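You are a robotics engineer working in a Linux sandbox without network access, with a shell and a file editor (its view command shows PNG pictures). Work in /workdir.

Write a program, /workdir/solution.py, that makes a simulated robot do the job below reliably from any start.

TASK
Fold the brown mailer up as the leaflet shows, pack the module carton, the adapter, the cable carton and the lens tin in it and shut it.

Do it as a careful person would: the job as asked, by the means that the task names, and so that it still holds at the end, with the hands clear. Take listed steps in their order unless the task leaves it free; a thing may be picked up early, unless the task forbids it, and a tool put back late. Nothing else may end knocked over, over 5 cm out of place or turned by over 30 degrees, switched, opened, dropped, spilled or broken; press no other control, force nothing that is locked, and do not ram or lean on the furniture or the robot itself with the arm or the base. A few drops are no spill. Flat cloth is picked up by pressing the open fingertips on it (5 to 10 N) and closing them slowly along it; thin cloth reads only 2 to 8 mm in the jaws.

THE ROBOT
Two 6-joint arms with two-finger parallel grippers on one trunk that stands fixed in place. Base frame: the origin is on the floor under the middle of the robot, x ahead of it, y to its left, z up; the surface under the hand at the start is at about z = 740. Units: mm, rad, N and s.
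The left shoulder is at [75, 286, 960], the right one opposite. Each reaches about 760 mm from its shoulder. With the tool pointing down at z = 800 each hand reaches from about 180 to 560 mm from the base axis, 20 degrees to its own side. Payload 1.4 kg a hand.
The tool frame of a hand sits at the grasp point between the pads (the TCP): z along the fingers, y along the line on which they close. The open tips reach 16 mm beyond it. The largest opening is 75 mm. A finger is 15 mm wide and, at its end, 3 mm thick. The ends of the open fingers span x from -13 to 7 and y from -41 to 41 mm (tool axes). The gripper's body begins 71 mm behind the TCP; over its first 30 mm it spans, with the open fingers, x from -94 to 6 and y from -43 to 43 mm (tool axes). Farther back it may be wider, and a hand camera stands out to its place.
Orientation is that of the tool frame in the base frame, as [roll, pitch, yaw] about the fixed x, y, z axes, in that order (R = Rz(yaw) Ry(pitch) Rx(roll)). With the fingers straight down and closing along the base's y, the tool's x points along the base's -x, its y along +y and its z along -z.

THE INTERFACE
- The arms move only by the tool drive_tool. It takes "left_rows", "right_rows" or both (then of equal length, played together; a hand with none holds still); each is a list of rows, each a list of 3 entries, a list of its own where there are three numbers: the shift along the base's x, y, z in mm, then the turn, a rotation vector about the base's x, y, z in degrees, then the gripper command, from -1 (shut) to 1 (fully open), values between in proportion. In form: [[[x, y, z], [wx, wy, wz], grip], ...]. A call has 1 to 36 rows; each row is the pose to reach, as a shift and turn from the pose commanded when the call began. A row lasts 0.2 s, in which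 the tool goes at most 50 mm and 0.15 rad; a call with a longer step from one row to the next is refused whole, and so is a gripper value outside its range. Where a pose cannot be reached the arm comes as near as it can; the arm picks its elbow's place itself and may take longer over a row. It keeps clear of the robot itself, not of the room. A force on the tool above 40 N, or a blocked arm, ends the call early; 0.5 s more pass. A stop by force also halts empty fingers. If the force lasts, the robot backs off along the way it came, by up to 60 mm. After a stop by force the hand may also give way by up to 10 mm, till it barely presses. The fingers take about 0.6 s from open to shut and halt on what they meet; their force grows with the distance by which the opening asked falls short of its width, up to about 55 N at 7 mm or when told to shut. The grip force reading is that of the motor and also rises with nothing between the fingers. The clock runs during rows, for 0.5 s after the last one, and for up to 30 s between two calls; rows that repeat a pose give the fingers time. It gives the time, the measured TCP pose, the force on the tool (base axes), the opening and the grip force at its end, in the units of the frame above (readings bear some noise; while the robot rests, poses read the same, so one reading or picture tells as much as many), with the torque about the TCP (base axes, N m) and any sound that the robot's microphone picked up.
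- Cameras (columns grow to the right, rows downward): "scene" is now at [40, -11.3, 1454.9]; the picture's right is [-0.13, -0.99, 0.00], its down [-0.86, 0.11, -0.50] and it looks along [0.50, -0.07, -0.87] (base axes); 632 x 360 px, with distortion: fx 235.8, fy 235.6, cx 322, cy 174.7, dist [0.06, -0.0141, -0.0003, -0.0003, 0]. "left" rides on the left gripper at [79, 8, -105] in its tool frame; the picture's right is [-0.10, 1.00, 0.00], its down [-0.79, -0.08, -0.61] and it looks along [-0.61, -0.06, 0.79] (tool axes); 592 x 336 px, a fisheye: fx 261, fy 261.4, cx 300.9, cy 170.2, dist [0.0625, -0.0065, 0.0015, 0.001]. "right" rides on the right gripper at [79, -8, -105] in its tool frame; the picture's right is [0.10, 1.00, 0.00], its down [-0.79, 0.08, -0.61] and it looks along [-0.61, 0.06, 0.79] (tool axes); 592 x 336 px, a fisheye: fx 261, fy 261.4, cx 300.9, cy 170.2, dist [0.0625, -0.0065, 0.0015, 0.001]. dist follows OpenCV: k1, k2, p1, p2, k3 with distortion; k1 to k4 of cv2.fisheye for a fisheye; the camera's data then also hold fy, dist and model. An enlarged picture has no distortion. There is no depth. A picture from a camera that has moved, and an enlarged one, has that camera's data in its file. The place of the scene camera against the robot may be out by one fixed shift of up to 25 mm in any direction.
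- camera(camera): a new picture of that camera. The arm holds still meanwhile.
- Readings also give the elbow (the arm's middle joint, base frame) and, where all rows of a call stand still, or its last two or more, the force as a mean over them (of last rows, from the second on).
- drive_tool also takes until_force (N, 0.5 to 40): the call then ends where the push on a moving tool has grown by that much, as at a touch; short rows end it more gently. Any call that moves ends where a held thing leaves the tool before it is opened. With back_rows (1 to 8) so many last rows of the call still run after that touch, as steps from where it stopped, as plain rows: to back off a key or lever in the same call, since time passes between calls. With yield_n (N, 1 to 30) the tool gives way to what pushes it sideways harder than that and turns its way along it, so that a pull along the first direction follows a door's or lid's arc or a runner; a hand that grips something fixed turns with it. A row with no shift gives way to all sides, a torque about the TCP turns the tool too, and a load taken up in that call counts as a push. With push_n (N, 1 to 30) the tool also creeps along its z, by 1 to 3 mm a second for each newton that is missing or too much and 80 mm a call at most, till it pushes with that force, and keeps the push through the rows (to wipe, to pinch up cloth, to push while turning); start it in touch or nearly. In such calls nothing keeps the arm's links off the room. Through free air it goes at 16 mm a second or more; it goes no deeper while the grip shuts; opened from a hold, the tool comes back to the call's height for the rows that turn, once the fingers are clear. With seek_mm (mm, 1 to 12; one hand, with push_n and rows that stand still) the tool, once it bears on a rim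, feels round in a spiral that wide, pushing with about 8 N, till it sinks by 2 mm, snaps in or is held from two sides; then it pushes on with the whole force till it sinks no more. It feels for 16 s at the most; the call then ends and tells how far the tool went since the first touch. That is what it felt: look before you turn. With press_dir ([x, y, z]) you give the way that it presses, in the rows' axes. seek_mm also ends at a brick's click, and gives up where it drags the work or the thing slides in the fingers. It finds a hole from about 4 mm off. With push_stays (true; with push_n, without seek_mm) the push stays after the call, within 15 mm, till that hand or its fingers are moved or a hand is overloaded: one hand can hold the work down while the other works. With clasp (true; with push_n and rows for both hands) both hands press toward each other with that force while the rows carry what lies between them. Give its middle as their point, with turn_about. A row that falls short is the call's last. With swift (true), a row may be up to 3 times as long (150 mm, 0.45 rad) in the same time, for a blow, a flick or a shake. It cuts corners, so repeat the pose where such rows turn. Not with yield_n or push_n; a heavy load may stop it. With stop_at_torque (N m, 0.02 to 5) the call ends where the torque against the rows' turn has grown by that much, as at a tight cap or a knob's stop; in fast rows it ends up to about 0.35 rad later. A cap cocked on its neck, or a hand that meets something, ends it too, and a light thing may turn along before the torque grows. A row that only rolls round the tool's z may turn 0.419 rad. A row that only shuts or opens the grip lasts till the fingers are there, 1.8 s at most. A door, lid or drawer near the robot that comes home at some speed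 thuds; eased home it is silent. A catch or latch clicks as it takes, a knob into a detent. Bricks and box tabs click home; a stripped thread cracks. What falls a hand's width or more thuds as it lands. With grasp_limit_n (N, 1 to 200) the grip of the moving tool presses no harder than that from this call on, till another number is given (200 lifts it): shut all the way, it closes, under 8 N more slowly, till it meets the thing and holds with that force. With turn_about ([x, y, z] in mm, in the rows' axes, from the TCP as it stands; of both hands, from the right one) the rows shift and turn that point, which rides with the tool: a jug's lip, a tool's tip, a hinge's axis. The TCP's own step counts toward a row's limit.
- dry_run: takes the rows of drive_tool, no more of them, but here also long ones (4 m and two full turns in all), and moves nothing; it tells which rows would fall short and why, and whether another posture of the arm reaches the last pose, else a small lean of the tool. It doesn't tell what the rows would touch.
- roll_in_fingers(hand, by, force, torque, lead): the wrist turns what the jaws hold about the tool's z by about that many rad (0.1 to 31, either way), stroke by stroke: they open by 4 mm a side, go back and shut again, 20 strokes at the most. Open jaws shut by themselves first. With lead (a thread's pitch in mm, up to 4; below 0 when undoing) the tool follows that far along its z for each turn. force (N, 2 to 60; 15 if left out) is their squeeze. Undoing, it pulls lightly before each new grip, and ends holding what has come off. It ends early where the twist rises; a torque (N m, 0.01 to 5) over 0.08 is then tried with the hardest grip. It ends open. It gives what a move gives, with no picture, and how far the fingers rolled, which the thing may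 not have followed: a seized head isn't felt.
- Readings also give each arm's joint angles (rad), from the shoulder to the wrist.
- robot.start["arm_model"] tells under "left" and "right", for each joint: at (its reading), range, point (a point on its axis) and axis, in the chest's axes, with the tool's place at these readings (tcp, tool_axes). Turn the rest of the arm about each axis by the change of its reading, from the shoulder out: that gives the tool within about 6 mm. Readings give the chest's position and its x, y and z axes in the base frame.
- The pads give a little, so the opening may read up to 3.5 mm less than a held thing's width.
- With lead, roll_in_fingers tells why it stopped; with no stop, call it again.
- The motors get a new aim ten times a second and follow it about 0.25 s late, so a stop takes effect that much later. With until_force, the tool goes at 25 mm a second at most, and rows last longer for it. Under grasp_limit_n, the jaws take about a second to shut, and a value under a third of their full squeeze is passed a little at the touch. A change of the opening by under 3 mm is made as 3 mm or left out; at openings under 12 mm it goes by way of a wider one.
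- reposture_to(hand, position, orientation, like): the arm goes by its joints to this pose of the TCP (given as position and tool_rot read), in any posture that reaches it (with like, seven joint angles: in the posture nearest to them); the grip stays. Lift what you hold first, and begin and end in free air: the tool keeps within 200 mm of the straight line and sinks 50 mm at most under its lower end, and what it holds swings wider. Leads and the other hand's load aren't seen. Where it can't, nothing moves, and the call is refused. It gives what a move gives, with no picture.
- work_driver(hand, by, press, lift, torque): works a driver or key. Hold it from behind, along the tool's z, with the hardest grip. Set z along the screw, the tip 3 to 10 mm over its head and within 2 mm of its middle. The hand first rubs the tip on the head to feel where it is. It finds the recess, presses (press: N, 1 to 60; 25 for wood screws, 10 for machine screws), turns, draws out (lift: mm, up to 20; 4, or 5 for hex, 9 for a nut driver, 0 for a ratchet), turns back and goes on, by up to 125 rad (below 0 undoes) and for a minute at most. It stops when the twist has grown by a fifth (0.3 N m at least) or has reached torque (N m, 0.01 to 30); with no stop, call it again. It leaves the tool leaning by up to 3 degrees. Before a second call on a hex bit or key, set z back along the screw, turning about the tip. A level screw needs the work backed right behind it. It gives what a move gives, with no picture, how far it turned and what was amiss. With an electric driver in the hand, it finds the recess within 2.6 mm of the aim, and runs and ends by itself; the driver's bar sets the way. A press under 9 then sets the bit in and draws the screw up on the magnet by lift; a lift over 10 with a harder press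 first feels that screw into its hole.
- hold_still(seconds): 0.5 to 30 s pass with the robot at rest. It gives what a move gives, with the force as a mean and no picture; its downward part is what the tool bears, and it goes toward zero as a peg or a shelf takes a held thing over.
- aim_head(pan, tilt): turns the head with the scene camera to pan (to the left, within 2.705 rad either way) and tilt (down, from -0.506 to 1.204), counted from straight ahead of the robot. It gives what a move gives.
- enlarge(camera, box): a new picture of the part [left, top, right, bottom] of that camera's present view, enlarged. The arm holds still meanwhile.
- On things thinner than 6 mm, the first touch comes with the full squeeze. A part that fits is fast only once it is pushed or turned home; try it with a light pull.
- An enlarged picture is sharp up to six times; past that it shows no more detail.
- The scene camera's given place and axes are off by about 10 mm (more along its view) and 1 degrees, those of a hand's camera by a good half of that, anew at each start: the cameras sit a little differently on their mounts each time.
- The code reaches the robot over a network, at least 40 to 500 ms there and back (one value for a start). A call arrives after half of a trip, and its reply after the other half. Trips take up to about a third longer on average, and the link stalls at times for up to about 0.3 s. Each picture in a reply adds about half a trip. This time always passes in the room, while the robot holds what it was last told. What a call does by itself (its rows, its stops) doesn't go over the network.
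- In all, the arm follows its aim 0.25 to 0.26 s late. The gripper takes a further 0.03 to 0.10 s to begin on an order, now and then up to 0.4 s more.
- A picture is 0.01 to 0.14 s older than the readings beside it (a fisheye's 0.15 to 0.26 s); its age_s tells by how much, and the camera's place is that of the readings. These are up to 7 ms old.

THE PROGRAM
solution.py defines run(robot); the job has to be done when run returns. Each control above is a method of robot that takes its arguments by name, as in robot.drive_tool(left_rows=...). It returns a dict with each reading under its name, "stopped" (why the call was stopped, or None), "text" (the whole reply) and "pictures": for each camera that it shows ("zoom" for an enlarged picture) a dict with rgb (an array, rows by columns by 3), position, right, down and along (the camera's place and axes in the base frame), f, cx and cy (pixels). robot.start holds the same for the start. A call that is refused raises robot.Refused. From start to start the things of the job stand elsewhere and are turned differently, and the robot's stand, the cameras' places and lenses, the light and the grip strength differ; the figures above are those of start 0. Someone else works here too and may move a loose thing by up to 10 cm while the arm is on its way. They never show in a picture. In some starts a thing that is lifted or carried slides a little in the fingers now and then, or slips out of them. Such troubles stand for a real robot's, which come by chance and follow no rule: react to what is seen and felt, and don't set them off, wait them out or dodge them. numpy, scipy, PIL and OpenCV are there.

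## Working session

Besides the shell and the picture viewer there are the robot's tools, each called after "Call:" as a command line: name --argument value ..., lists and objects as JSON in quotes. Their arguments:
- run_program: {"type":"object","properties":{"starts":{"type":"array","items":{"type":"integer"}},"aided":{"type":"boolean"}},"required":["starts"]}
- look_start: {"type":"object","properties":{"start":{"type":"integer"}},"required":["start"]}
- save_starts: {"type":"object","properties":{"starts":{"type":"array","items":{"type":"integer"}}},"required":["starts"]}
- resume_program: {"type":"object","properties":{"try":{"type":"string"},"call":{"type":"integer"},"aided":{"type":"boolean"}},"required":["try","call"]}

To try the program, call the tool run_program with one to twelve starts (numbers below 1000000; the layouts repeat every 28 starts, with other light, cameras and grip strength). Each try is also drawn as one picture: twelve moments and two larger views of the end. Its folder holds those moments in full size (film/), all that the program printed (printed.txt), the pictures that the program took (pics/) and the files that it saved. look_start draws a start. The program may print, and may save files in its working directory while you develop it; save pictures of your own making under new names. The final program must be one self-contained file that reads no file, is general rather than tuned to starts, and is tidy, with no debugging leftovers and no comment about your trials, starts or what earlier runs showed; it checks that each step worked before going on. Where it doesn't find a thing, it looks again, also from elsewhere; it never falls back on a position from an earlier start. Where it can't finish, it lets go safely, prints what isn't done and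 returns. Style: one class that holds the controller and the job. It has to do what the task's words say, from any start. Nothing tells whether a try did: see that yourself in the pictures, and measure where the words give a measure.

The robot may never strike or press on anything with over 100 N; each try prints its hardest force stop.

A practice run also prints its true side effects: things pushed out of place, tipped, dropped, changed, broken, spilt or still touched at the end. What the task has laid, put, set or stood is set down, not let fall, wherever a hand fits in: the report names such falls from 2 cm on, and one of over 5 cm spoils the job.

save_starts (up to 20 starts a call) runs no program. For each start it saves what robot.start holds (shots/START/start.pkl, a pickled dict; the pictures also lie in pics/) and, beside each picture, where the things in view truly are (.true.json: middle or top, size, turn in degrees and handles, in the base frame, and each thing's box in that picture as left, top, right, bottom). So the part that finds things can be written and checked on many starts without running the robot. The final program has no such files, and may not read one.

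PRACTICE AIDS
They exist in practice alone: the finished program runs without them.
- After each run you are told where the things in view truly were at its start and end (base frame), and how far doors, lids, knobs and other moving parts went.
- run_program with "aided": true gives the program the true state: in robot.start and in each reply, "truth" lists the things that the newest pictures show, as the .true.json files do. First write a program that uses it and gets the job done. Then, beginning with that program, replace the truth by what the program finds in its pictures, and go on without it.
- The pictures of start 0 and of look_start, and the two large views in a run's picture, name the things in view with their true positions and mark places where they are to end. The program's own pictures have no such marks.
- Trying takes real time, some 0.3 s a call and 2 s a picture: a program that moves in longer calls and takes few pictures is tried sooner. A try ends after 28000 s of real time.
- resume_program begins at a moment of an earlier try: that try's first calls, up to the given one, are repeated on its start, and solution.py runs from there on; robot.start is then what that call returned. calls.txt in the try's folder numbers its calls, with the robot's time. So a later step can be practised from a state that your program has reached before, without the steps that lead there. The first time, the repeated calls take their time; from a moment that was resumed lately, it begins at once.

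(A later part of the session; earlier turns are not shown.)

Call:
run_program --starts '[22,7,4]' --aided true

```text
start 22: the program ran to its end; ended at 160 s after 100 calls; force stops 0; side effects: none; picture: runs/052_start22/film.png
truly, at the start (base frame, mm): brown mailer middle [412.0, -28.0, 741.0], turned -84.0 degrees; module carton middle [461.0, 290.0, 752.0], turned 171.0 degrees; brown mailer inside top [416.0, -28.0, 743.0], turned -84.0 degrees; adapter middle [561.0, 253.0, 749.0], turned -27.0 degrees; cable carton middle [342.0, -373.0, 748.0], turned -92.0 degrees; lens tin middle [613.0, -226.0, 750.0], turned 114.0 degrees; brown mailer left inner wall middle [391.0, 162.0, 741.0], turned to 0.0 degrees (shut 90.0, open 0.0); brown mailer left wall top middle [395.0, 131.0, 741.0], turned to 0.0 degrees (shut 90.0, open 0.0); brown mailer left outer wall middle [398.0, 98.0, 741.0], turned to -0.0 degrees (shut 90.0, open 0.0); brown mailer left front ear middle [315.0, 82.0, 741.0], turned to -0.0 degrees (shut 90.0, open 0.0); brown mailer left back ear middle [483.0, 100.0, 741.0], turned to 0.0 degrees (shut 90.0, open 0.0); brown mailer front wall middle [327.0, -38.0, 741.0], turned to 0.0 degrees (shut 90.0, open 0.0); brown mailer right front ear middle [342.0, -157.0, 741.0], turned to -0.0 degrees (shut 90.0, open 0.0); brown mailer left lid wing middle [570.0, 98.0, 741.0], turned to 0.0 degrees (shut 90.0, open 0.0); brown mailer back wall middle [497.0, -19.0, 741.0], turned to -0.0 degrees (shut 90.0, open 0.0); power lead middle [405.0, 407.0, 742.0]
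truly, at the end (base frame, mm): brown mailer middle [412.0, -28.0, 741.0], turned -84.0 degrees; module carton middle [461.0, 290.0, 752.0], turned 171.0 degrees; brown mailer inside top [416.0, -28.0, 743.0], turned -84.0 degrees; adapter middle [561.0, 253.0, 749.0], turned -27.0 degrees; cable carton middle [342.0, -373.0, 748.0], turned -92.0 degrees; lens tin middle [613.0, -226.0, 750.0], turned 114.0 degrees; brown mailer left inner wall middle [391.0, 162.0, 741.0], turned to 0.0 degrees (shut 90.0, open 0.0); brown mailer left wall top middle [395.0, 131.0, 741.0], turned to 0.0 degrees (shut 90.0, open 0.0); brown mailer left back ear middle [483.0, 100.0, 741.0], turned to 0.0 degrees (shut 90.0, open 0.0); brown mailer left outer wall middle [398.0, 98.0, 741.0], turned to -0.0 degrees (shut 90.0, open 0.0); brown mailer left lid wing middle [570.0, 98.0, 741.0], turned to 0.0 degrees (shut 90.0, open 0.0); brown mailer right front ear middle [342.0, -157.0, 741.0], turned to -0.0 degrees (shut 90.0, open 0.0); power plug middle [519.0, 384.0, 746.0], turned -90.0 degrees; brown mailer right inner wall middle [433.0, -219.0, 741.0], turned to 0.0 degrees (shut 90.0, open 0.0); brown mailer right wall top middle [430.0, -187.0, 741.0], turned to 0.0 degrees (shut 90.0, open 0.0); brown mailer right outer wall middle [426.0, -155.0, 741.0], turned to -0.0 degrees (shut 90.0, open 0.0)
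truly, parts that move: brown mailer left inner wall turns from 90 (shut) to 0 (open) degrees: 0 at the start, 0 to 0 on the way, 0 at the end; brown mailer left wall top turns from 90 (shut) to 0 (open) degrees: 0 at the start, 0 to 0 on the way, 0 at the end; brown mailer left outer wall turns from 90 (shut) to 0 (open) degrees: -0 at the start, -0 to -0 on the way, -0 at the end; brown mailer left front ear turns from 90 (shut) to 0 (open) degrees: -0 at the start, -0 to -0 on the way, -0 at the end; brown mailer left back ear turns from 90 (shut) to 0 (open) degrees: 0 at the start, 0 to 0 on the way, 0 at the end; brown mailer front wall turns from 90 (shut) to 0 (open) degrees: 0 at the start, 0 to 0 on the way, 0 at the end; brown mailer right front ear turns from 90 (shut) to 0 (open) degrees: -0 at the start, -0 to -0 on the way, -0 at the end; brown mailer left lid wing turns from 90 (shut) to 0 (open) degrees: 0 at the start, 0 to 0 on the way, 0 at the end
real time 133 cpu 4

start 7: the program ran to its end; ended at 145 s after 100 calls; force stops 0; side effects: none; picture: runs/052_start7/film.png
truly, at the start (base frame, mm): brown mailer middle [457.0, -149.0, 741.0], turned -82.0 degrees; module carton middle [434.0, 144.0, 752.0], turned 95.0 degrees; brown mailer inside top [461.0, -148.0, 743.0], turned -82.0 degrees; adapter middle [546.0, 165.0, 749.0], turned -14.0 degrees; cable carton middle [726.0, -362.0, 748.0], turned -165.0 degrees; lens tin middle [604.0, -345.0, 750.0], turned -71.0 degrees; power lead middle [455.0, 452.0, 742.0]; power lead middle [455.0, 357.0, 742.0]; brown mailer right front ear middle [390.0, -279.0, 741.0], turned to -0.0 degrees (shut 90.0, open 0.0); power plug middle [569.0, 428.0, 746.0], turned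 -90.0 degrees; power plug middle [569.0, 382.0, 746.0], turned -90.0 degrees; power plug middle [569.0, 477.0, 746.0], turned -90.0 degrees; power plug middle [569.0, 333.0, 746.0], turned -90.0 degrees; power plug middle [569.0, 525.0, 746.0], turned -90.0 degrees; brown mailer right inner wall middle [483.0, -338.0, 741.0], turned to 0.0 degrees (shut 90.0, open 0.0); brown mailer right wall top middle [479.0, -307.0, 741.0], turned to 0.0 degrees (shut 90.0, open 0.0)
truly, at the end (base frame, mm): brown mailer middle [457.0, -149.0, 741.0], turned -82.0 degrees; module carton middle [444.0, 230.0, 752.0], turned 96.0 degrees; brown mailer inside top [461.0, -148.0, 743.0], turned -82.0 degrees; adapter middle [546.0, 165.0, 749.0], turned -14.0 degrees; cable carton middle [726.0, -362.0, 748.0], turned -165.0 degrees; lens tin middle [604.0, -345.0, 750.0], turned -71.0 degrees; brown mailer right inner wall middle [483.0, -338.0, 741.0], turned to 0.0 degrees (shut 90.0, open 0.0); brown mailer right wall top middle [479.0, -307.0, 741.0], turned to 0.0 degrees (shut 90.0, open 0.0); brown mailer right back ear middle [557.0, -256.0, 741.0], turned to 0.0 degrees (shut 90.0, open 0.0); brown mailer right outer wall middle [474.0, -275.0, 741.0], turned to -0.0 degrees (shut 90.0, open 0.0); brown mailer right lid wing middle [640.0, -232.0, 741.0], turned to 0.0 degrees (shut 90.0, open 0.0); brown mailer right front ear middle [390.0, -279.0, 741.0], turned to -0.0 degrees (shut 90.0, open 0.0); brown mailer back wall middle [542.0, -137.0, 741.0], turned to -0.0 degrees (shut 90.0, open 0.0); brown mailer left inner wall middle [430.0, 41.0, 741.0], turned to 0.0 degrees (shut 90.0, open 0.0); brown mailer left wall top middle [434.0, 10.0, 741.0], turned to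 0.0 degrees (shut 90.0, open 0.0); brown mailer lid middle [624.0, -125.0, 741.0], turned to -0.0 degrees (shut 90.0, open 0.0)
truly, parts that move: brown mailer right front ear turns from 90 (shut) to 0 (open) degrees: -0 at the start, -0 to -0 on the way, -0 at the end; brown mailer right inner wall turns from 90 (shut) to 0 (open) degrees: 0 at the start, 0 to 0 on the way, 0 at the end; brown mailer right wall top turns from 90 (shut) to 0 (open) degrees: 0 at the start, 0 to 0 on the way, 0 at the end; brown mailer right outer wall turns from 90 (shut) to 0 (open) degrees: -0 at the start, -0 to -0 on the way, -0 at the end; brown mailer front wall turns from 90 (shut) to 0 (open) degrees: 0 at the start, 0 to 0 on the way, 0 at the end; brown mailer left back ear turns from 90 (shut) to 0 (open) degrees: 0 at the start, 0 to 0 on the way, 0 at the end; brown mailer left inner wall turns from 90 (shut) to 0 (open) degrees: 0 at the start, 0 to 0 on the way, 0 at the end; brown mailer left wall top turns from 90 (shut) to 0 (open) degrees: 0 at the start, 0 to 0 on the way, 0 at the end
real time 130 cpu 4

start 4: the program ran to its end; ended at 142 s after 100 calls; force stops 0; side effects: none; picture: runs/052_start4/film.png
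truly, at the start (base frame, mm): brown mailer middle [469.0, -13.0, 741.0], turned -95.0 degrees; module carton middle [560.0, 412.0, 752.0], turned -91.0 degrees; brown mailer inside top [473.0, -14.0, 743.0], turned -95.0 degrees; adapter middle [460.0, 298.0, 749.0], turned -128.0 degrees; cable carton middle [516.0, -383.0, 748.0], turned 75.0 degrees; lens tin middle [606.0, -279.0, 750.0], turned -121.0 degrees; brown mailer left front ear middle [395.0, 113.0, 741.0], turned to -0.0 degrees (shut 90.0, open 0.0); brown mailer left inner wall middle [486.0, 177.0, 741.0], turned to 0.0 degrees (shut 90.0, open 0.0); brown mailer left wall top middle [483.0, 146.0, 741.0], turned to 0.0 degrees (shut 90.0, open 0.0); brown mailer left outer wall middle [480.0, 114.0, 741.0], turned to -0.0 degrees (shut 90.0, open 0.0); brown mailer front wall middle [384.0, -6.0, 741.0], turned to 0.0 degrees (shut 90.0, open 0.0); brown mailer left back ear middle [563.0, 98.0, 741.0], turned to 0.0 degrees (shut 90.0, open 0.0); brown mailer back wall middle [554.0, -21.0, 741.0], turned to -0.0 degrees (shut 90.0, open 0.0); brown mailer right front ear middle [374.0, -125.0, 741.0], turned to -0.0 degrees (shut 90.0, open 0.0); brown mailer left lid wing middle [648.0, 79.0, 741.0], turned to 0.0 degrees (shut 90.0, open 0.0); brown mailer right inner wall middle [451.0, -204.0, 741.0], turned to 0.0 degrees (shut 90.0, open 0.0)
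truly, at the end (base frame, mm): brown mailer middle [469.0, -13.0, 741.0], turned -95.0 degrees; module carton middle [560.0, 412.0, 752.0], turned -91.0 degrees; brown mailer inside top [473.0, -14.0, 743.0], turned -95.0 degrees; adapter middle [460.0, 298.0, 749.0], turned -128.0 degrees; cable carton middle [516.0, -383.0, 748.0], turned 75.0 degrees; lens tin middle [606.0, -279.0, 750.0], turned -121.0 degrees; brown mailer right inner wall middle [451.0, -204.0, 741.0], turned to 0.0 degrees (shut 90.0, open 0.0); brown mailer right wall top middle [454.0, -173.0, 741.0], turned to 0.0 degrees (shut 90.0, open 0.0); brown mailer right back ear middle [542.0, -140.0, 741.0], turned to 0.0 degrees (shut 90.0, open 0.0); brown mailer right outer wall middle [457.0, -140.0, 741.0], turned to -0.0 degrees (shut 90.0, open 0.0); brown mailer right lid wing middle [629.0, -136.0, 741.0], turned to 0.0 degrees (shut 90.0, open 0.0); brown mailer right front ear middle [374.0, -125.0, 741.0], turned to -0.0 degrees (shut 90.0, open 0.0); brown mailer left front ear middle [395.0, 113.0, 741.0], turned to -0.0 degrees (shut 90.0, open 0.0); brown mailer back wall middle [554.0, -21.0, 741.0], turned to -0.0 degrees (shut 90.0, open 0.0); brown mailer left inner wall middle [486.0, 177.0, 741.0], turned to 0.0 degrees (shut 90.0, open 0.0); brown mailer left wall top middle [483.0, 146.0, 741.0], turned to 0.0 degrees (shut 90.0, open 0.0)
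truly, parts that move: brown mailer left front ear turns from 90 (shut) to 0 (open) degrees: -0 at the start, -0 to -0 on the way, -0 at the end; brown mailer left inner wall turns from 90 (shut) to 0 (open) degrees: 0 at the start, 0 to 0 on the way, 0 at the end; brown mailer left wall top turns from 90 (shut) to 0 (open) degrees: 0 at the start, 0 to 0 on the way, 0 at the end; brown mailer left outer wall turns from 90 (shut) to 0 (open) degrees: -0 at the start, -0 to -0 on the way, -0 at the end; brown mailer front wall turns from 90 (shut) to 0 (open) degrees: 0 at the start, 0 to 0 on the way, 0 at the end; brown mailer left back ear turns from 90 (shut) to 0 (open) degrees: 0 at the start, 0 to 0 on the way, 0 at the end; brown mailer back wall turns from 90 (shut) to 0 (open) degrees: -0 at the start, -0 to -0 on the way, -0 at the end; brown mailer right front ear turns from 90 (shut) to 0 (open) degrees: -0 at the start, -0 to -0 on the way, -0 at the end
real time 127 cpu 4
```

```bash
cd /workdir; ls -la --time-style=full-iso runs/05[2-4]*/cal.pkl
```

```text
-rw-r--r-- 1 agent agent 38907032 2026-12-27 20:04:05.112264921 +0000 runs/052_start22/cal.pkl
-rw-r--r-- 1 agent agent 38907274 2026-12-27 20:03:59.004264664 +0000 runs/052_start4/cal.pkl
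-rw-r--r-- 1 agent agent 38905721 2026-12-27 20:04:01.988264789 +0000 runs/052_start7/cal.pkl
```

```bash
cd /workdir && ls && wc -l src/*.py x.py && cat src/a_head.py
```

```text
a1.py
a2.py
a3.py
a4.py
a5.py
build.py
core.py
e1.py
fake.py
g3.py
geo.py
lib.py
model.py
mont.py
off.py
opt.py
pics
reach.py
runs
shots
solution.py
src
start0
t1.py
t2.py
tmp
v.py
x.py
x1.py
x2.py
  311 src/a_head.py
  268 src/b_ctl.py
   54 src/c_fold.py
   90 src/dev.py
  112 x.py
  835 total
"""Folds a roll-end mailer from its flat blank, packs four things in it and shuts it.

Lengths are in mm and angles in degrees, but for joint angles and rotation vectors (rad).
A pose is a 4x4 matrix. A hand's pose is that of its fingertips. The mailer's frame has its
origin in the middle of the floor panel, u along the front wall, v toward the lid and w up.
"""
import re
from collections import namedtuple

import cv2
import numpy as np
from scipy.optimize import least_squares
from scipy.spatial.transform import Rotation

HANDS = ("left", "right")
SIDE = {"left": -1, "right": 1}
JOINTS = [0, 1, 3, 4, 5, 6]
TIP = 16.0
LAG = np.radians([0.2, 0.45, 0.45, 0.45, 0.4, 0.35])
STIFFNESS = np.array([80.0, 80.0, 80.0, 10.0, 10.0, 10.0])
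OPENING = 76.0
CARD = 3.0

HALF_OUTLINE = [
    (0, -102.8), (5.5, -104.3), (9.5, -108.3), (11, -113.8), (95, -113.8), (95, -112.2),
    (121.6, -110.3), (146.3, -96.3), (146.3, -63), (142.8, -59.3), (142.8, -58), (156.2, -58),
    (156.2, -53.8), (218, -50.8), (218, -41), (220.8, -38.5), (220.8, -21), (218, -18.5),
    (218, 18.5), (220.8, 21), (220.8, 38.5), (218, 41), (218, 50.8), (156.2, 53.8), (156.2, 58),
    (142.8, 58), (142.8, 59.3), (146.3, 63), (146.3, 96.5), (121.6, 110.6), (95, 112.5),
    (95, 114.7), (87.3, 114.7), (87.3, 117.3), (94.8, 118.4), (102.8, 122.2), (110.6, 128.2),
    (120.2, 138.6), (127.4, 148.8), (135.6, 163.4), (135.6, 200.6), (87.3, 217.8), (87.3, 224.2),
    (82.3, 224.2), (82.3, 254), (80.6, 263), (76, 270), (69.6, 274.4), (61, 276.2)]
OUTLINE = np.array(HALF_OUTLINE + [(-u, v) for u, v in HALF_OUTLINE[:0:-1]], float)

Arm = namedtuple("Arm", "at limits points axes tip")
View = namedtuple("View", "rgb pose focal centre dist model")
Crease = namedtuple("Crease", "origin out up")


class Trouble(Exception):
    """A step cannot be done."""


# ---------------------------------------------------------------- poses

def turn(vector):
    return cv2.Rodrigues(np.asarray(vector, float))[0]


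def turn_vector(rotation):
    return Rotation.from_matrix(rotation).as_rotvec()


def rot_x(degrees):
    return turn([np.radians(degrees), 0, 0])


def rot_y(degrees):
    return turn([0, np.radians(degrees), 0])


def rot_z(degrees):
    return turn([0, 0, np.radians(degrees)])


def pose(rotation=np.eye(3), at=(0, 0, 0)):
    matrix = np.eye(4)
    matrix[:3, :3], matrix[:3, 3] = rotation, at
    return matrix


def invert(matrix):
    return pose(matrix[:3, :3].T, -matrix[:3, :3].T @ matrix[:3, 3])


def carry(matrix, points):
    return np.asarray(points, float) @ matrix[:3, :3].T + matrix[:3, 3]


def nudge(six):
    return pose(turn(six[3:6]), six[:3])


def gap_between(start, end):
    """Shift and rotation vector that lead from one pose to another."""
    return end[:3, 3] - start[:3, 3], turn_vector(end[:3, :3] @ start[:3, :3].T)


def blend(start, end, share):
    shift, spin = gap_between(start, end)
    return pose(turn(spin * share) @ start[:3, :3], start[:3, 3] + shift * share)


def squared(matrix):
    left, _, right = np.linalg.svd(matrix)
    return left @ right


def unit(vector):
    vector = np.asarray(vector, float)
    return vector / (np.linalg.norm(vector, axis=-1, keepdims=True) + 1e-12)


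def heading(matrix):
    return np.degrees(np.arctan2(matrix[1, 0], matrix[0, 0]))


def wrap(degrees):
    return (degrees + 180) % 360 - 180


def aim(along, camera_side):
    """Hand rotation with the fingers along one direction and the camera toward another."""
    z = unit(along)
    y = unit(np.cross(z, camera_side))
    return np.column_stack([np.cross(y, z), y, z])


def lean(degrees, toward, camera_side=None):
    """Hand rotation with the fingers off plumb, pointing to a bearing counted from v toward -u.
    The camera is level with the fingers on the robot's side, if no other side is given."""
    if camera_side is None:
        camera_side = rot_z(toward) @ (-np.sign(toward), 0, 0)
    return aim(rot_z(toward) @ rot_x(degrees) @ (0, 0, -1), camera_side)


def tilt(hand, inward, ahead, spin=0):
    """Hand rotation in the mailer's frame: from plumb with the camera toward the robot, the camera
    is spun to the hand's own side, and the fingers are pointed ahead and toward the middle."""
    s = SIDE[hand]
    return rot_y(s * inward) @ rot_x(ahead) @ rot_z(s * spin) @ aim((0, 0, -1), (0, -1, 0))


def swung(crease, degrees):
    """Direction from a crease along its panel at that fold, and the way the panel moves there."""
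    c, s = np.cos(np.radians(degrees)), np.sin(np.radians(degrees))
    out, up = np.array(crease.out, float), np.array(crease.up, float)
    return c * out + s * up, c * up - s * out


def tip_corner(rotation, direction):
    """The point of the shut fingers' end that is foremost in a direction, in the hand's frame."""
    return np.clip(5 * np.asarray(direction, float) @ rotation, -1, 1) * (6, 3, 0)


def pad_tip(rotation, grip, side):
    """The end of the pad of that finger which is on the given side, in the hand's frame."""
    return np.array([0, np.sign(rotation[:, 1] @ side) * (grip + 1) * OPENING / 4, 0])


# ---------------------------------------------------------------- arms

def make_arm(model, chest):
    tool = pose(squared(np.array(model["tool_axes"]).T), np.add(model["tcp"], chest))
    return Arm(np.array(model["at"])[JOINTS], np.array(model["range"])[JOINTS],
               np.array(model["point"])[JOINTS] + chest, unit(np.array(model["axis"])[JOINTS]),
               tool @ pose(at=(0, 0, TIP)))


def chain(arm, angles):
    """Fingertip pose, and a point on and the direction of each joint's axis."""
    link, points, axes = np.eye(4), np.empty((6, 3)), np.empty((6, 3))
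    for i in range(6):
        points[i], axes[i] = carry(link, arm.points[i]), link[:3, :3] @ arm.axes[i]
        rotation = turn(arm.axes[i] * (angles[i] - arm.at[i]))
        link = link @ pose(rotation, arm.points[i] - rotation @ arm.points[i])
    return link @ arm.tip, points, axes


def forward(arm, angles):
    return chain(arm, angles)[0]


def jacobian(arm, angles):
    tip, points, axes = chain(arm, angles)
    return tip, np.vstack([np.cross(axes, tip[:3, 3] - points).T, axes.T])


def inverse(arm, goal, angles, margin=0.03):
    """Joint angles near the given ones that reach the goal, or None."""
    weight = np.array([1, 1, 1, 200, 200, 200.0])
    low, high = arm.limits[:, 0] + margin, arm.limits[:, 1] - margin
    for _ in range(40):
        tip, jac = jacobian(arm, angles)
        error = np.concatenate(gap_between(tip, goal)) * weight
        if np.abs(error).max() < 0.05:
            return angles
        jac = jac * weight[:, None]
        step = np.linalg.solve(jac.T @ jac + 25 * np.eye(6), jac.T @ error)
        angles = np.clip(angles + step * min(1, 0.4 / np.abs(step).max()), low, high)
    return None


# ---------------------------------------------------------------- pictures

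def make_view(picture):
    axes = squared(np.array([picture["right"], picture["down"], picture["along"]], float).T)
    return View(picture["rgb"], pose(axes, picture["position"]),
                np.array([picture["f"], picture.get("fy", picture["f"])]),
                np.array([picture["cx"], picture["cy"]]), picture.get("dist"), picture.get("model"))


def project(view, points, camera=None):
    """Pixels of points in the base frame."""
    local = carry(invert(view.pose if camera is None else camera), points)
    k = view.dist
    if view.model == "fisheye":
        radius = np.hypot(local[..., 0], local[..., 1]) + 1e-9
        t = np.arctan2(radius, local[..., 2])
        bent = t * (1 + t**2 * (k[0] + t**2 * (k[1] + t**2 * (k[2] + t**2 * k[3]))))
        flat = local[..., :2] * (bent / radius)[..., None]
    else:
        flat = local[..., :2] / np.maximum(local[..., 2:], 1e-3)
        if view.model:
            r2 = np.minimum((flat**2).sum(-1, keepdims=True), 4)
            flat = flat * (1 + k[0] * r2 + k[1] * r2**2 + k[4] * r2**3)
    return flat * view.focal + view.centre


def sample(image, pixels):
    pixels = np.clip(pixels, -1e4, 1e4).astype(np.float32)
    return cv2.remap(image, pixels[..., 0], pixels[..., 1], cv2.INTER_LINEAR)


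def top_view(view, corner, size, step, height):
    """The picture laid on a level plane; rows run along x and columns along y."""
    x, y = np.meshgrid(np.arange(0, size[0], step), np.arange(0, size[1], step), indexing="ij")
    grid = np.stack([x + corner[0], y + corner[1], np.full(x.shape, height)], -1)
    return sample(view.rgb, project(view, grid))


def card_map(rgb):
    """+1 on brown card, -1 on the green mat, 0 elsewhere."""
    r, g, b = np.moveaxis(rgb.astype(np.float32), -1, 0)
    total = r + g + b + 30
    brown = ((r - g) / total > 0.015) & ((g - b) / total > 0.02) & (b > 0.35 * r) & (total > 150)
    green = ((g - r) / total > 0.03) & (g > b) & (total > 110)
    return brown.astype(np.float32) - green


def outline_marks(polygon, step=5.0):
    """Points along an anticlockwise outline, with its direction and outward normal there."""
    points, along = [], []
    for start, end in zip(polygon, np.roll(polygon, -1, 0)):
        length = np.linalg.norm(end - start)
        if length >= 7:
            count = max(1, int((length - 3) / step))
            shares = (1.5 + (length - 3) * (np.arange(count) + 0.5) / count) / length
            points += [start + (end - start) * share for share in shares]
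            along += [(end - start) / length] * count
    points, along = np.array(points), np.array(along)
    zero = np.zeros(len(points))
    return np.c_[points, zero], np.c_[along, zero], np.c_[along[:, 1], -along[:, 0], zero]


def find_card_edges(view, points, along, outward, reach):
    """Looks across each expected edge for a step from card to mat."""
    pixels = project(view, points)
    tangent = project(view, points + along) - pixels
    normal = unit(np.c_[tangent[:, 1], -tangent[:, 0]])
    normal *= np.sign((normal * (project(view, points + outward) - pixels)).sum(1))[:, None]
    steps = np.arange(-reach - 4, reach + 4.01, 0.5)
    image = cv2.GaussianBlur(view.rgb.astype(np.float32), (0, 0), 0.7)
    strip = sample(image, pixels[:, None] + normal[:, None] * steps[None, :, None])
    kind = card_map(strip)
    fall = strip[:, 6:-10, 0] - strip[:, 10:-6, 0]
    score = fall / (strip[:, 6:-10, 0] + 20) * (kind[:, 2:-14] > 0) * (kind[:, 16:] < 0)
    rows, best = np.arange(len(points)), score.argmax(1)
    found = (score[rows, best] > 0.05) & (best > 0) & (best < score.shape[1] - 1)
    best = np.clip(best, 1, score.shape[1] - 2)
    a, b, c = (fall[rows, best + k] for k in (-1, 0, 1))
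    offset = steps[8:-8][best] + 0.5 * np.clip(0.5 * (a - c) / np.minimum(a - 2 * b + c, -1e-6), -1, 1)
    return found, (pixels + normal * offset[:, None])[found], normal[found]


def blank_marks(blank):
    points, along, outward = outline_marks(OUTLINE)
    return (carry(blank, points + (0, 0, CARD / 2)), along @ blank[:3, :3].T,
            outward @ blank[:3, :3].T)


def locate_camera(view, blank):
    """The camera's pose as the flat blank shows it, with the covariance of that; or None."""
    points, along, outward = blank_marks(blank)
    kind = cv2.GaussianBlur(card_map(view.rgb), (0, 0), 2)
    probes = np.stack([points - 7 * outward, points + 7 * outward])
    swings = np.radians(np.arange(-7.5, 7.6, 1.25))

    def contrast(camera):
        inside, outside = sample(kind, project(view, probes, camera))
        return (np.maximum(inside, 0) * np.maximum(-outside, 0)).sum()

    view = view._replace(pose=max((view.pose @ pose(turn([a, b, c])) for a in swings for b in swings
                                   for c in swings[2:-2:2]), key=contrast))
    for reach in np.array([14, 10, 6, 3, 3]) * max(1, view.focal[0] / 400):
        found, pixels, normal = find_card_edges(view, points, along, outward, round(reach))
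        if found.sum() < 50:
            return None

        def misfit(six):
            seen = project(view, points[found], view.pose @ nudge(six))
            return np.r_[((seen - pixels) * normal).sum(1), six[:3] * 0.03, six[3:] * 6]

        fit = least_squares(misfit, np.zeros(6), loss="cauchy", f_scale=max(0.5, reach / 6),
                            x_scale=[1, 1, 1, 0.01, 0.01, 0.01])
        view = view._replace(pose=view.pose @ nudge(fit.x))
    if np.median(np.abs(fit.fun)) > 0.5:
        return None
    return view.pose, np.linalg.inv(fit.jac.T @ fit.jac + 1e-6 * np.eye(6))
```

```bash
cd /workdir && cat src/b_ctl.py src/c_fold.py
```

```text
class Packer:
    """The controller of both arms and the job."""

    def __init__(self, robot):
        self.robot = robot
        self.reading = robot.start
        chest = np.array(robot.start["chest position"])
        self.arms = {h: make_arm(robot.start["arm_model"][h], chest) for h in HANDS}
        self.offset = {h: np.zeros(6) for h in HANDS}
        self.mount = {h: invert(self.read_pose(h)) @ make_view(robot.start["pictures"][h]).pose
                      for h in HANDS}
        self.head_fix = np.eye(4)
        self.table = 740.0
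        self.box = None
        self.grip = {h: 1.0 for h in HANDS}
        self.sent, self.wanted, self.push, self.lead, self.bias = {}, {}, {}, {}, {}
        for hand in HANDS:
            self.forget_aim(hand)

    # ------------------------------------------------------------ moving

    def read_angles(self, hand):
        return np.array(self.reading[hand + "_joint angles"])[JOINTS]

    def read_pose(self, hand):
        rotation = Rotation.from_euler("xyz", self.reading[hand + "_tool_rot"]).as_matrix()
        return pose(rotation, self.reading[hand + "_position"]) @ pose(at=(0, 0, TIP))

    def actual(self, hand):
        """Where the fingertips are, by the calibrated arm."""
        return forward(self.arms[hand], self.read_angles(hand) + self.offset[hand])

    def goal(self, hand):
        """Where the fingertips were last sent."""
        return forward(self.arms[hand], self.wanted[hand] + self.offset[hand])

    def forget_aim(self, hand):
        self.wanted[hand] = self.read_angles(hand)
        self.sent[hand] = forward(self.arms[hand], self.wanted[hand])
        self.push[hand], self.lead[hand], self.bias[hand] = np.zeros(3), np.zeros(6), np.zeros(6)

    def solve(self, hand, goal, near=None, margin=0.03):
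        """Joint readings at which the fingertips are truly at the goal, or None."""
        arm, offset = self.arms[hand], self.offset[hand]
        arm = arm._replace(at=arm.at - offset)
        return inverse(arm, goal, self.wanted[hand] if near is None else near, margin)

    def plan(self, ways, speed):
        """Rows of (joint angles, push, grip) for each hand, through the ways' stations in step."""
        rows = {h: [] for h in ways}
        state = {h: (self.goal(h), self.push[h], self.grip[h]) for h in ways}
        angles = dict(self.wanted)
        for index in range(max(len(way) for way in ways.values())):
            ends, count = {}, 1
            for hand, way in ways.items():
                station = way[min(index, len(way) - 1)]
                start, push, grip = state[hand]
                ends[hand] = (station.get("pose", start), np.array(station.get("push", push), float),
                              station.get("grip", grip))
                shift, spin = gap_between(start, ends[hand][0])
                need = (np.linalg.norm(shift) + 2 * np.linalg.norm(ends[hand][1] - push)) / speed
                need = max(need, np.linalg.norm(spin) / min(0.11, 0.012 * speed),
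                           station.get("rows", 3 * abs(ends[hand][2] - grip) / 2))
                count = max(count, int(np.ceil(need - 1e-6)))
            for hand in ways:
                (start, push, grip), (end, end_push, end_grip) = state[hand], ends[hand]
                for share in np.arange(1, count + 1) / count:
                    angles[hand] = self.solve(hand, blend(start, end, share), angles[hand])
                    if angles[hand] is None:
                        raise Trouble(f"the {hand} hand cannot reach {np.round(end[:3, 3])}")
                    rows[hand].append((angles[hand], push + (end_push - push) * share,
                                       grip + (end_grip - grip) * share))
                state[hand] = ends[hand]
        return rows

    def command(self, hand, angles, push):
        """The pose to ask for: it leads the joints' friction and winds them up for the push."""
        arm = self.arms[hand]
        change = angles - self.wanted[hand]
        self.lead[hand] = np.clip(self.lead[hand] + 3 * change, -LAG, LAG)
        self.bias[hand] = self.bias[hand] * np.exp(-np.abs(change).max() / 0.8)
        self.wanted[hand], self.push[hand] = angles, push
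        wind_up = jacobian(arm, angles)[1][:3].T @ push / 1000 / STIFFNESS
        asked = np.clip(angles + self.lead[hand] + self.bias[hand] + wind_up,
                        arm.limits[:, 0] + 0.015, arm.limits[:, 1] - 0.015)
        return forward(arm, asked)

    def move(self, speed=30.0, **ways):
        """Leads hands through stations, at `speed` mm a row. A station is a dict that may give
        a pose, a push (N, base axes) to exert there, a grip and a least number of rows."""
        rows = self.plan(ways, speed)
        self.send([{h: (self.command(h, angles, push), grip) for h, (angles, push, grip) in zip(ways, step)}
                   for step in zip(*rows.values())])

    def send(self, steps):
        """Plays steps, each of which gives some hands a pose to ask for and a grip. Card that
        springs from between the fingers stops the arms: they then go on from where they are."""
        for _ in range(len(steps) + 8):
            rows, last = [], dict(self.sent)
            for index, step in enumerate(steps):
                gaps = [gap_between(last[h], end) for h, (end, _) in step.items()]
                count = 1 + int(max(max(np.linalg.norm(a) / 46, np.linalg.norm(b) / 0.14) for a, b in gaps))
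                rows += [(index, {h: (blend(last[h], end, (k + 1) / count), grip)
                                  for h, (end, grip) in step.items()}) for k in range(count)]
                last.update({h: end for h, (end, _) in step.items()})
            self.drive([row for _, row in rows[:36]])
            stopped = self.reading["stopped"]
            if stopped is None and "out of reach" not in self.reading["text"]:
                if len(rows) <= 36:
                    return
                steps = steps[rows[36][0]:]
            elif "left the tool" in str(stopped):
                row = int(re.search(r"in row (\d+)", self.reading["text"]).group(1))
                held = {h: (self.sent[h], self.grip[h]) for h in HANDS}
                steps = [{**held, **step} for step in steps[rows[row - 1][0]:]]
                self.sent = {h: forward(self.arms[h], self.read_angles(h)) for h in HANDS}
            else:
                break
        for hand in HANDS:
            self.forget_aim(hand)
        raise Trouble("a move was cut short: " + self.reading["text"].splitlines()[-1])

    def drive(self, rows):
        back, tables = pose(at=(0, 0, -TIP)), {}
        for hand in rows[0]:
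            origin = self.sent[hand] @ back
            gaps = [(*gap_between(origin, row[hand][0] @ back), row[hand][1]) for row in rows]
            tables[hand + "_rows"] = [[shift.tolist(), np.degrees(spin).tolist(), float(np.clip(grip, -1, 1))]
                                      for shift, spin, grip in gaps]
            self.sent[hand], self.grip[hand] = rows[-1][hand]
        self.reading = self.robot.drive_tool(**tables)

    def settle(self, hand, within=1.2):
        """Trims the command of a free hand, for the moves to come too, till it is where it was sent."""
        for _ in range(4):
            if np.linalg.norm(gap_between(self.actual(hand), self.goal(hand))[0]) < within:
                return
            error = np.clip(self.wanted[hand] - self.read_angles(hand), -0.02, 0.02)
            self.bias[hand] = self.bias[hand] + 0.8 * error
            self.lead[hand] = np.clip(self.lead[hand] + 3 * error, -LAG, LAG)
            self.move(**{hand: [dict(rows=2)]})

    def park(self, *hands):
        """Lifts the hands and takes them out of the head camera's way."""
        ways = {}
        for hand in hands or HANDS:
            now = self.goal(hand)
            aside = pose(aim((0, 0, -1), (-1, 0, 0)), (250, -SIDE[hand] * 400, self.table + 220))
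            high = blend(now, aside, 0.3)
            high[2, 3] = max(high[2, 3], self.table + 150)
            ways[hand] = [dict(pose=high, push=(0, 0, 0)), dict(pose=aside)]
        self.move(speed=40, **ways)

    # ------------------------------------------------------------ looking

    def look(self, camera="scene"):
        view = make_view(self.robot.camera(camera=camera)["pictures"][camera])
        if camera == "scene":
            self.scene = view
            return view._replace(pose=view.pose @ self.head_fix)
        return view._replace(pose=self.actual(camera) @ self.mount[camera])

    def zoom(self, points):
        """An enlarged head picture that holds the points."""
        pixels = project(self.scene, points, self.scene.pose @ self.head_fix)
        height, width = self.scene.rgb.shape[:2]
        middle = (pixels.min(0) + pixels.max(0)) / 2
        half = np.array([width, height]) / 2 * np.clip((np.ptp(pixels, axis=0) / (width, height)).max(), 1 / 6, 1)
        middle = np.clip(middle, half, (width, height) - half)
        box = [int(round(edge)) for edge in np.r_[middle - half, middle + half]]
        view = make_view(self.robot.enlarge(camera="scene", box=box)["pictures"]["zoom"])
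        return view._replace(pose=view.pose @ self.head_fix)

    def search_blank(self):
        """The flat blank's rough pose, by matching its shape anywhere on the table."""
        step, corner, half = 4.0, (-100, -800), 75
        kind = card_map(top_view(self.look(), corner, (1300, 1600), step, self.table))
        best = (0, None)
        for yaw in range(0, 360, 3):
            corners = carry(pose(rot_z(yaw)), np.c_[OUTLINE, 0 * OUTLINE[:, 0]])
            shape = np.zeros((2 * half + 1,) * 2, np.float32)
            cv2.fillPoly(shape, [np.int32(np.round(corners[:, 1::-1] / step)) + half], 1)
            area = shape.sum()
            shape = 2 * shape - cv2.dilate(shape, np.ones((11, 11)))
            score = cv2.matchTemplate(np.maximum(kind, 0), shape, cv2.TM_CCORR) / area
            cell = np.array(np.unravel_index(score.argmax(), score.shape))
            if score.max() > best[0]:
                at = (cell + half) * step + corner
                best = (score.max(), pose(rot_z(yaw), (*at, self.table + CARD / 2)))
        return best[1] if best[0] > 0.55 else None

    def around_blank(self, margin=25):
        rim = OUTLINE + margin * unit(OUTLINE - (0, 60))
        return carry(self.box, np.c_[rim, 0 * rim[:, 0]])

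    def calibrate(self):
        """Finds the joints' zero errors and the cameras' seats from views of the flat blank."""
        head = self.zoom(self.around_blank(45))
        head_seen = locate_camera(head, self.box)
        if head_seen is None:
            raise Trouble("the flat mailer cannot be made out")
        seen = {h: [] for h in HANDS}
        middle = carry(self.box, (0, 50, 0))
        # ahead, outward, height, yaw, lean forward, lean inward
        for x, y, z, yaw, ahead, inward in [
                (-60, 150, 130, 20, 0, 0), (-40, 130, 90, 75, 15, 30), (-90, 150, 80, -15, 30, 35),
                (-70, 190, 110, 40, -15, 5), (20, 210, 90, 100, 25, 10), (-120, 140, 100, 10, 25, -12),
                (-40, 170, 70, 60, -5, 45), (-50, 140, 80, -30, 5, 15)]:
            ways = {}
            for hand in HANDS:
                s = SIDE[hand]
                rotation = rot_x(s * inward) @ rot_y(-ahead) @ rot_z(s * yaw) @ aim((0, 0, -1), (-1, 0, 0))
                at = np.array([min(middle[0], 470) + x, 0.5 * middle[1] - s * y, self.table + z])
                for _ in range(8):
                    try:
                        way = [dict(pose=pose(rotation, at))]
                        if self.solve(hand, way[0]["pose"], margin=0.12) is not None:
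                            self.plan({hand: way}, 30)
                            ways[hand] = way
                            break
                    except Trouble:
                        pass
                    at += (-10, -s * 15, 0)
            if ways:
                self.move(**{h: way + [dict(rows=1)] for h, way in ways.items()})
            for hand in ways:
                found = locate_camera(self.look(hand), self.box)
                if found is not None:
                    seen[hand].append((self.read_angles(hand), *found))
        if min(len(views) for views in seen.values()) < 4:
            raise Trouble("the hands' cameras do not see the flat mailer")
        self.fit_calibration(seen, head.pose, head_seen[0])

    def fit_calibration(self, seen, head_read, head_seen):
        spread = np.r_[([0.025] * 6 + [4] * 3 + [0.01] * 3) * 2, 30, 30, 2, 0.05]
        play = np.diag([0.8] * 3 + [0.003] * 3) ** 2
        whiten = {h: [np.linalg.inv(np.linalg.cholesky(cov + play)) for _, _, cov in seen[h]] for h in HANDS}

        def world(x):
            blank = pose(turn([0, 0, x[27]]) @ self.box[:3, :3], self.box[:3, 3] + x[24:27])
            return blank @ invert(self.box)

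        def misfit(x):
            parts = [x / spread]
            for hand, own in zip(HANDS, (x[:12], x[12:24])):
                for (angles, camera, _), weight in zip(seen[hand], whiten[hand]):
                    model = forward(self.arms[hand], angles + own[:6]) @ self.mount[hand] @ nudge(own[6:])
                    error = invert(world(x) @ camera) @ model
                    parts.append(weight @ np.r_[error[:3, 3], turn_vector(error[:3, :3])])
            return np.concatenate(parts)

        fit = least_squares(misfit, np.zeros(28), x_scale=spread, loss="soft_l1", f_scale=2)
        for hand, own in zip(HANDS, (fit.x[:12], fit.x[12:24])):
            self.offset[hand], self.mount[hand] = own[:6], self.mount[hand] @ nudge(own[6:])
        self.head_fix = invert(head_read) @ world(fit.x) @ head_seen
        self.box = world(fit.x) @ self.box
        self.table = self.box[2, 3] - CARD / 2
        self.note("calibration", [len(seen[h]) for h in HANDS], np.degrees(self.offset["left"]), np.degrees(self.offset["right"]), fit.x[6:9], fit.x[18:21], fit.fun[28:].std(), self.box[:3, 3], heading(self.box))

    def get_ready(self):
        self.park()
        for pan, tilt in [(0, 1.0), (0.4, 0.9), (-0.4, 0.9)]:
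            self.reading = self.robot.aim_head(pan=pan, tilt=tilt)
            self.box = self.search_blank()
            if self.box is not None:
                return self.calibrate()
        raise Trouble("the flat mailer is not in sight")


    # ------------------------------------------------------------ working on the mailer

    def at(self, rotation, point, part=(0, 0, 0), push=None, **more):
        """A station in the mailer's frame that brings a part of the hand to a point."""
        if push is not None:
            more["push"] = self.box[:3, :3] @ push
        return dict(pose=self.box @ pose(rotation, np.subtract(point, rotation @ part)), **more)

    def where(self, hand, part=(0, 0, 0)):
        return carry(invert(self.box) @ self.actual(hand), part)

    def on_arc(self, rotation, crease, degrees, radius, part=(0, 0, 0), inward=0, onward=0, **more):
        """A station on a panel's outer face, pushing toward the crease and on round it."""
        along, normal = swung(crease, degrees)
        return self.at(rotation, crease.origin + radius * along - CARD / 2 * normal, part,
                       onward * normal - inward * along, **more)

    def fold_felt(self, hand, crease, part=(0, 0, 0)):
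        """How far a panel is folded whose outer face the hand bears on."""
        arm = self.where(hand, part) - crease.origin
        out, up = arm @ crease.out, arm @ crease.up
        return (np.degrees(np.arctan2(up, out) + CARD / 2 / np.hypot(up, out)) + 90) % 360 - 90

    def hold(self, hand, rotation, point, force, grip=-1):
        """Presses the card to the table."""
        point = np.array([*point, 3.5])
        self.move(**{hand: [self.at(rotation, point + (0, 0, 45), grip=grip), self.at(rotation, point + (0, 0, 10))]})
        self.move(speed=6, **{hand: [self.at(rotation, point), dict(push=(0, 0, -force))]})

    def let_go(self, hand, height=40):
        self.move(speed=10, **{hand: [dict(push=(0, 0, 0)), dict(pose=pose(at=(0, 0, height)) @ self.goal(hand))]})

    def meet_edge(self, hand, rotation, grip, edge, out, force):
        """Sets a pad on the table beside a flat panel and pushes it against the panel's edge."""
        part, edge, out = pad_tip(rotation, grip, out), np.array([*edge, -1.0]), np.array(out, float)
        self.move(**{hand: [self.at(rotation, edge + 11 * out + (0, 0, 35), part, grip=grip),
                            self.at(rotation, edge + 11 * out + (0, 0, 10), part)]})
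        self.move(speed=4, **{hand: [self.at(rotation, edge + 11 * out, part, (0, 0, -2.5)),
                                     self.at(rotation, edge, part, -2 * out - (0, 0, 2.5)),
                                     self.at(rotation, edge, part, -force * out - (0, 0, 1.5))]})
        return part

    def press_fold(self, hand, crease, degrees, part=(0, 0, 0), limit=12, seconds=6):
        """Bears on a panel until it is folded that far, and gives the crease time to set."""
        normal = self.box[:3, :3] @ swung(crease, degrees)[1]
        for _ in range(5):
            short = degrees - self.fold_felt(hand, crease, part)
            self.note('   short', short, self.push[hand] @ normal)
            if short < 3 or self.push[hand] @ normal > limit:
                break
            self.move(speed=3, **{hand: [dict(push=self.push[hand] + normal * min(0.16 * short, 2.5))]})
        self.reading = self.robot.hold_still(seconds=seconds)
        return self.fold_felt(hand, crease, part)
```

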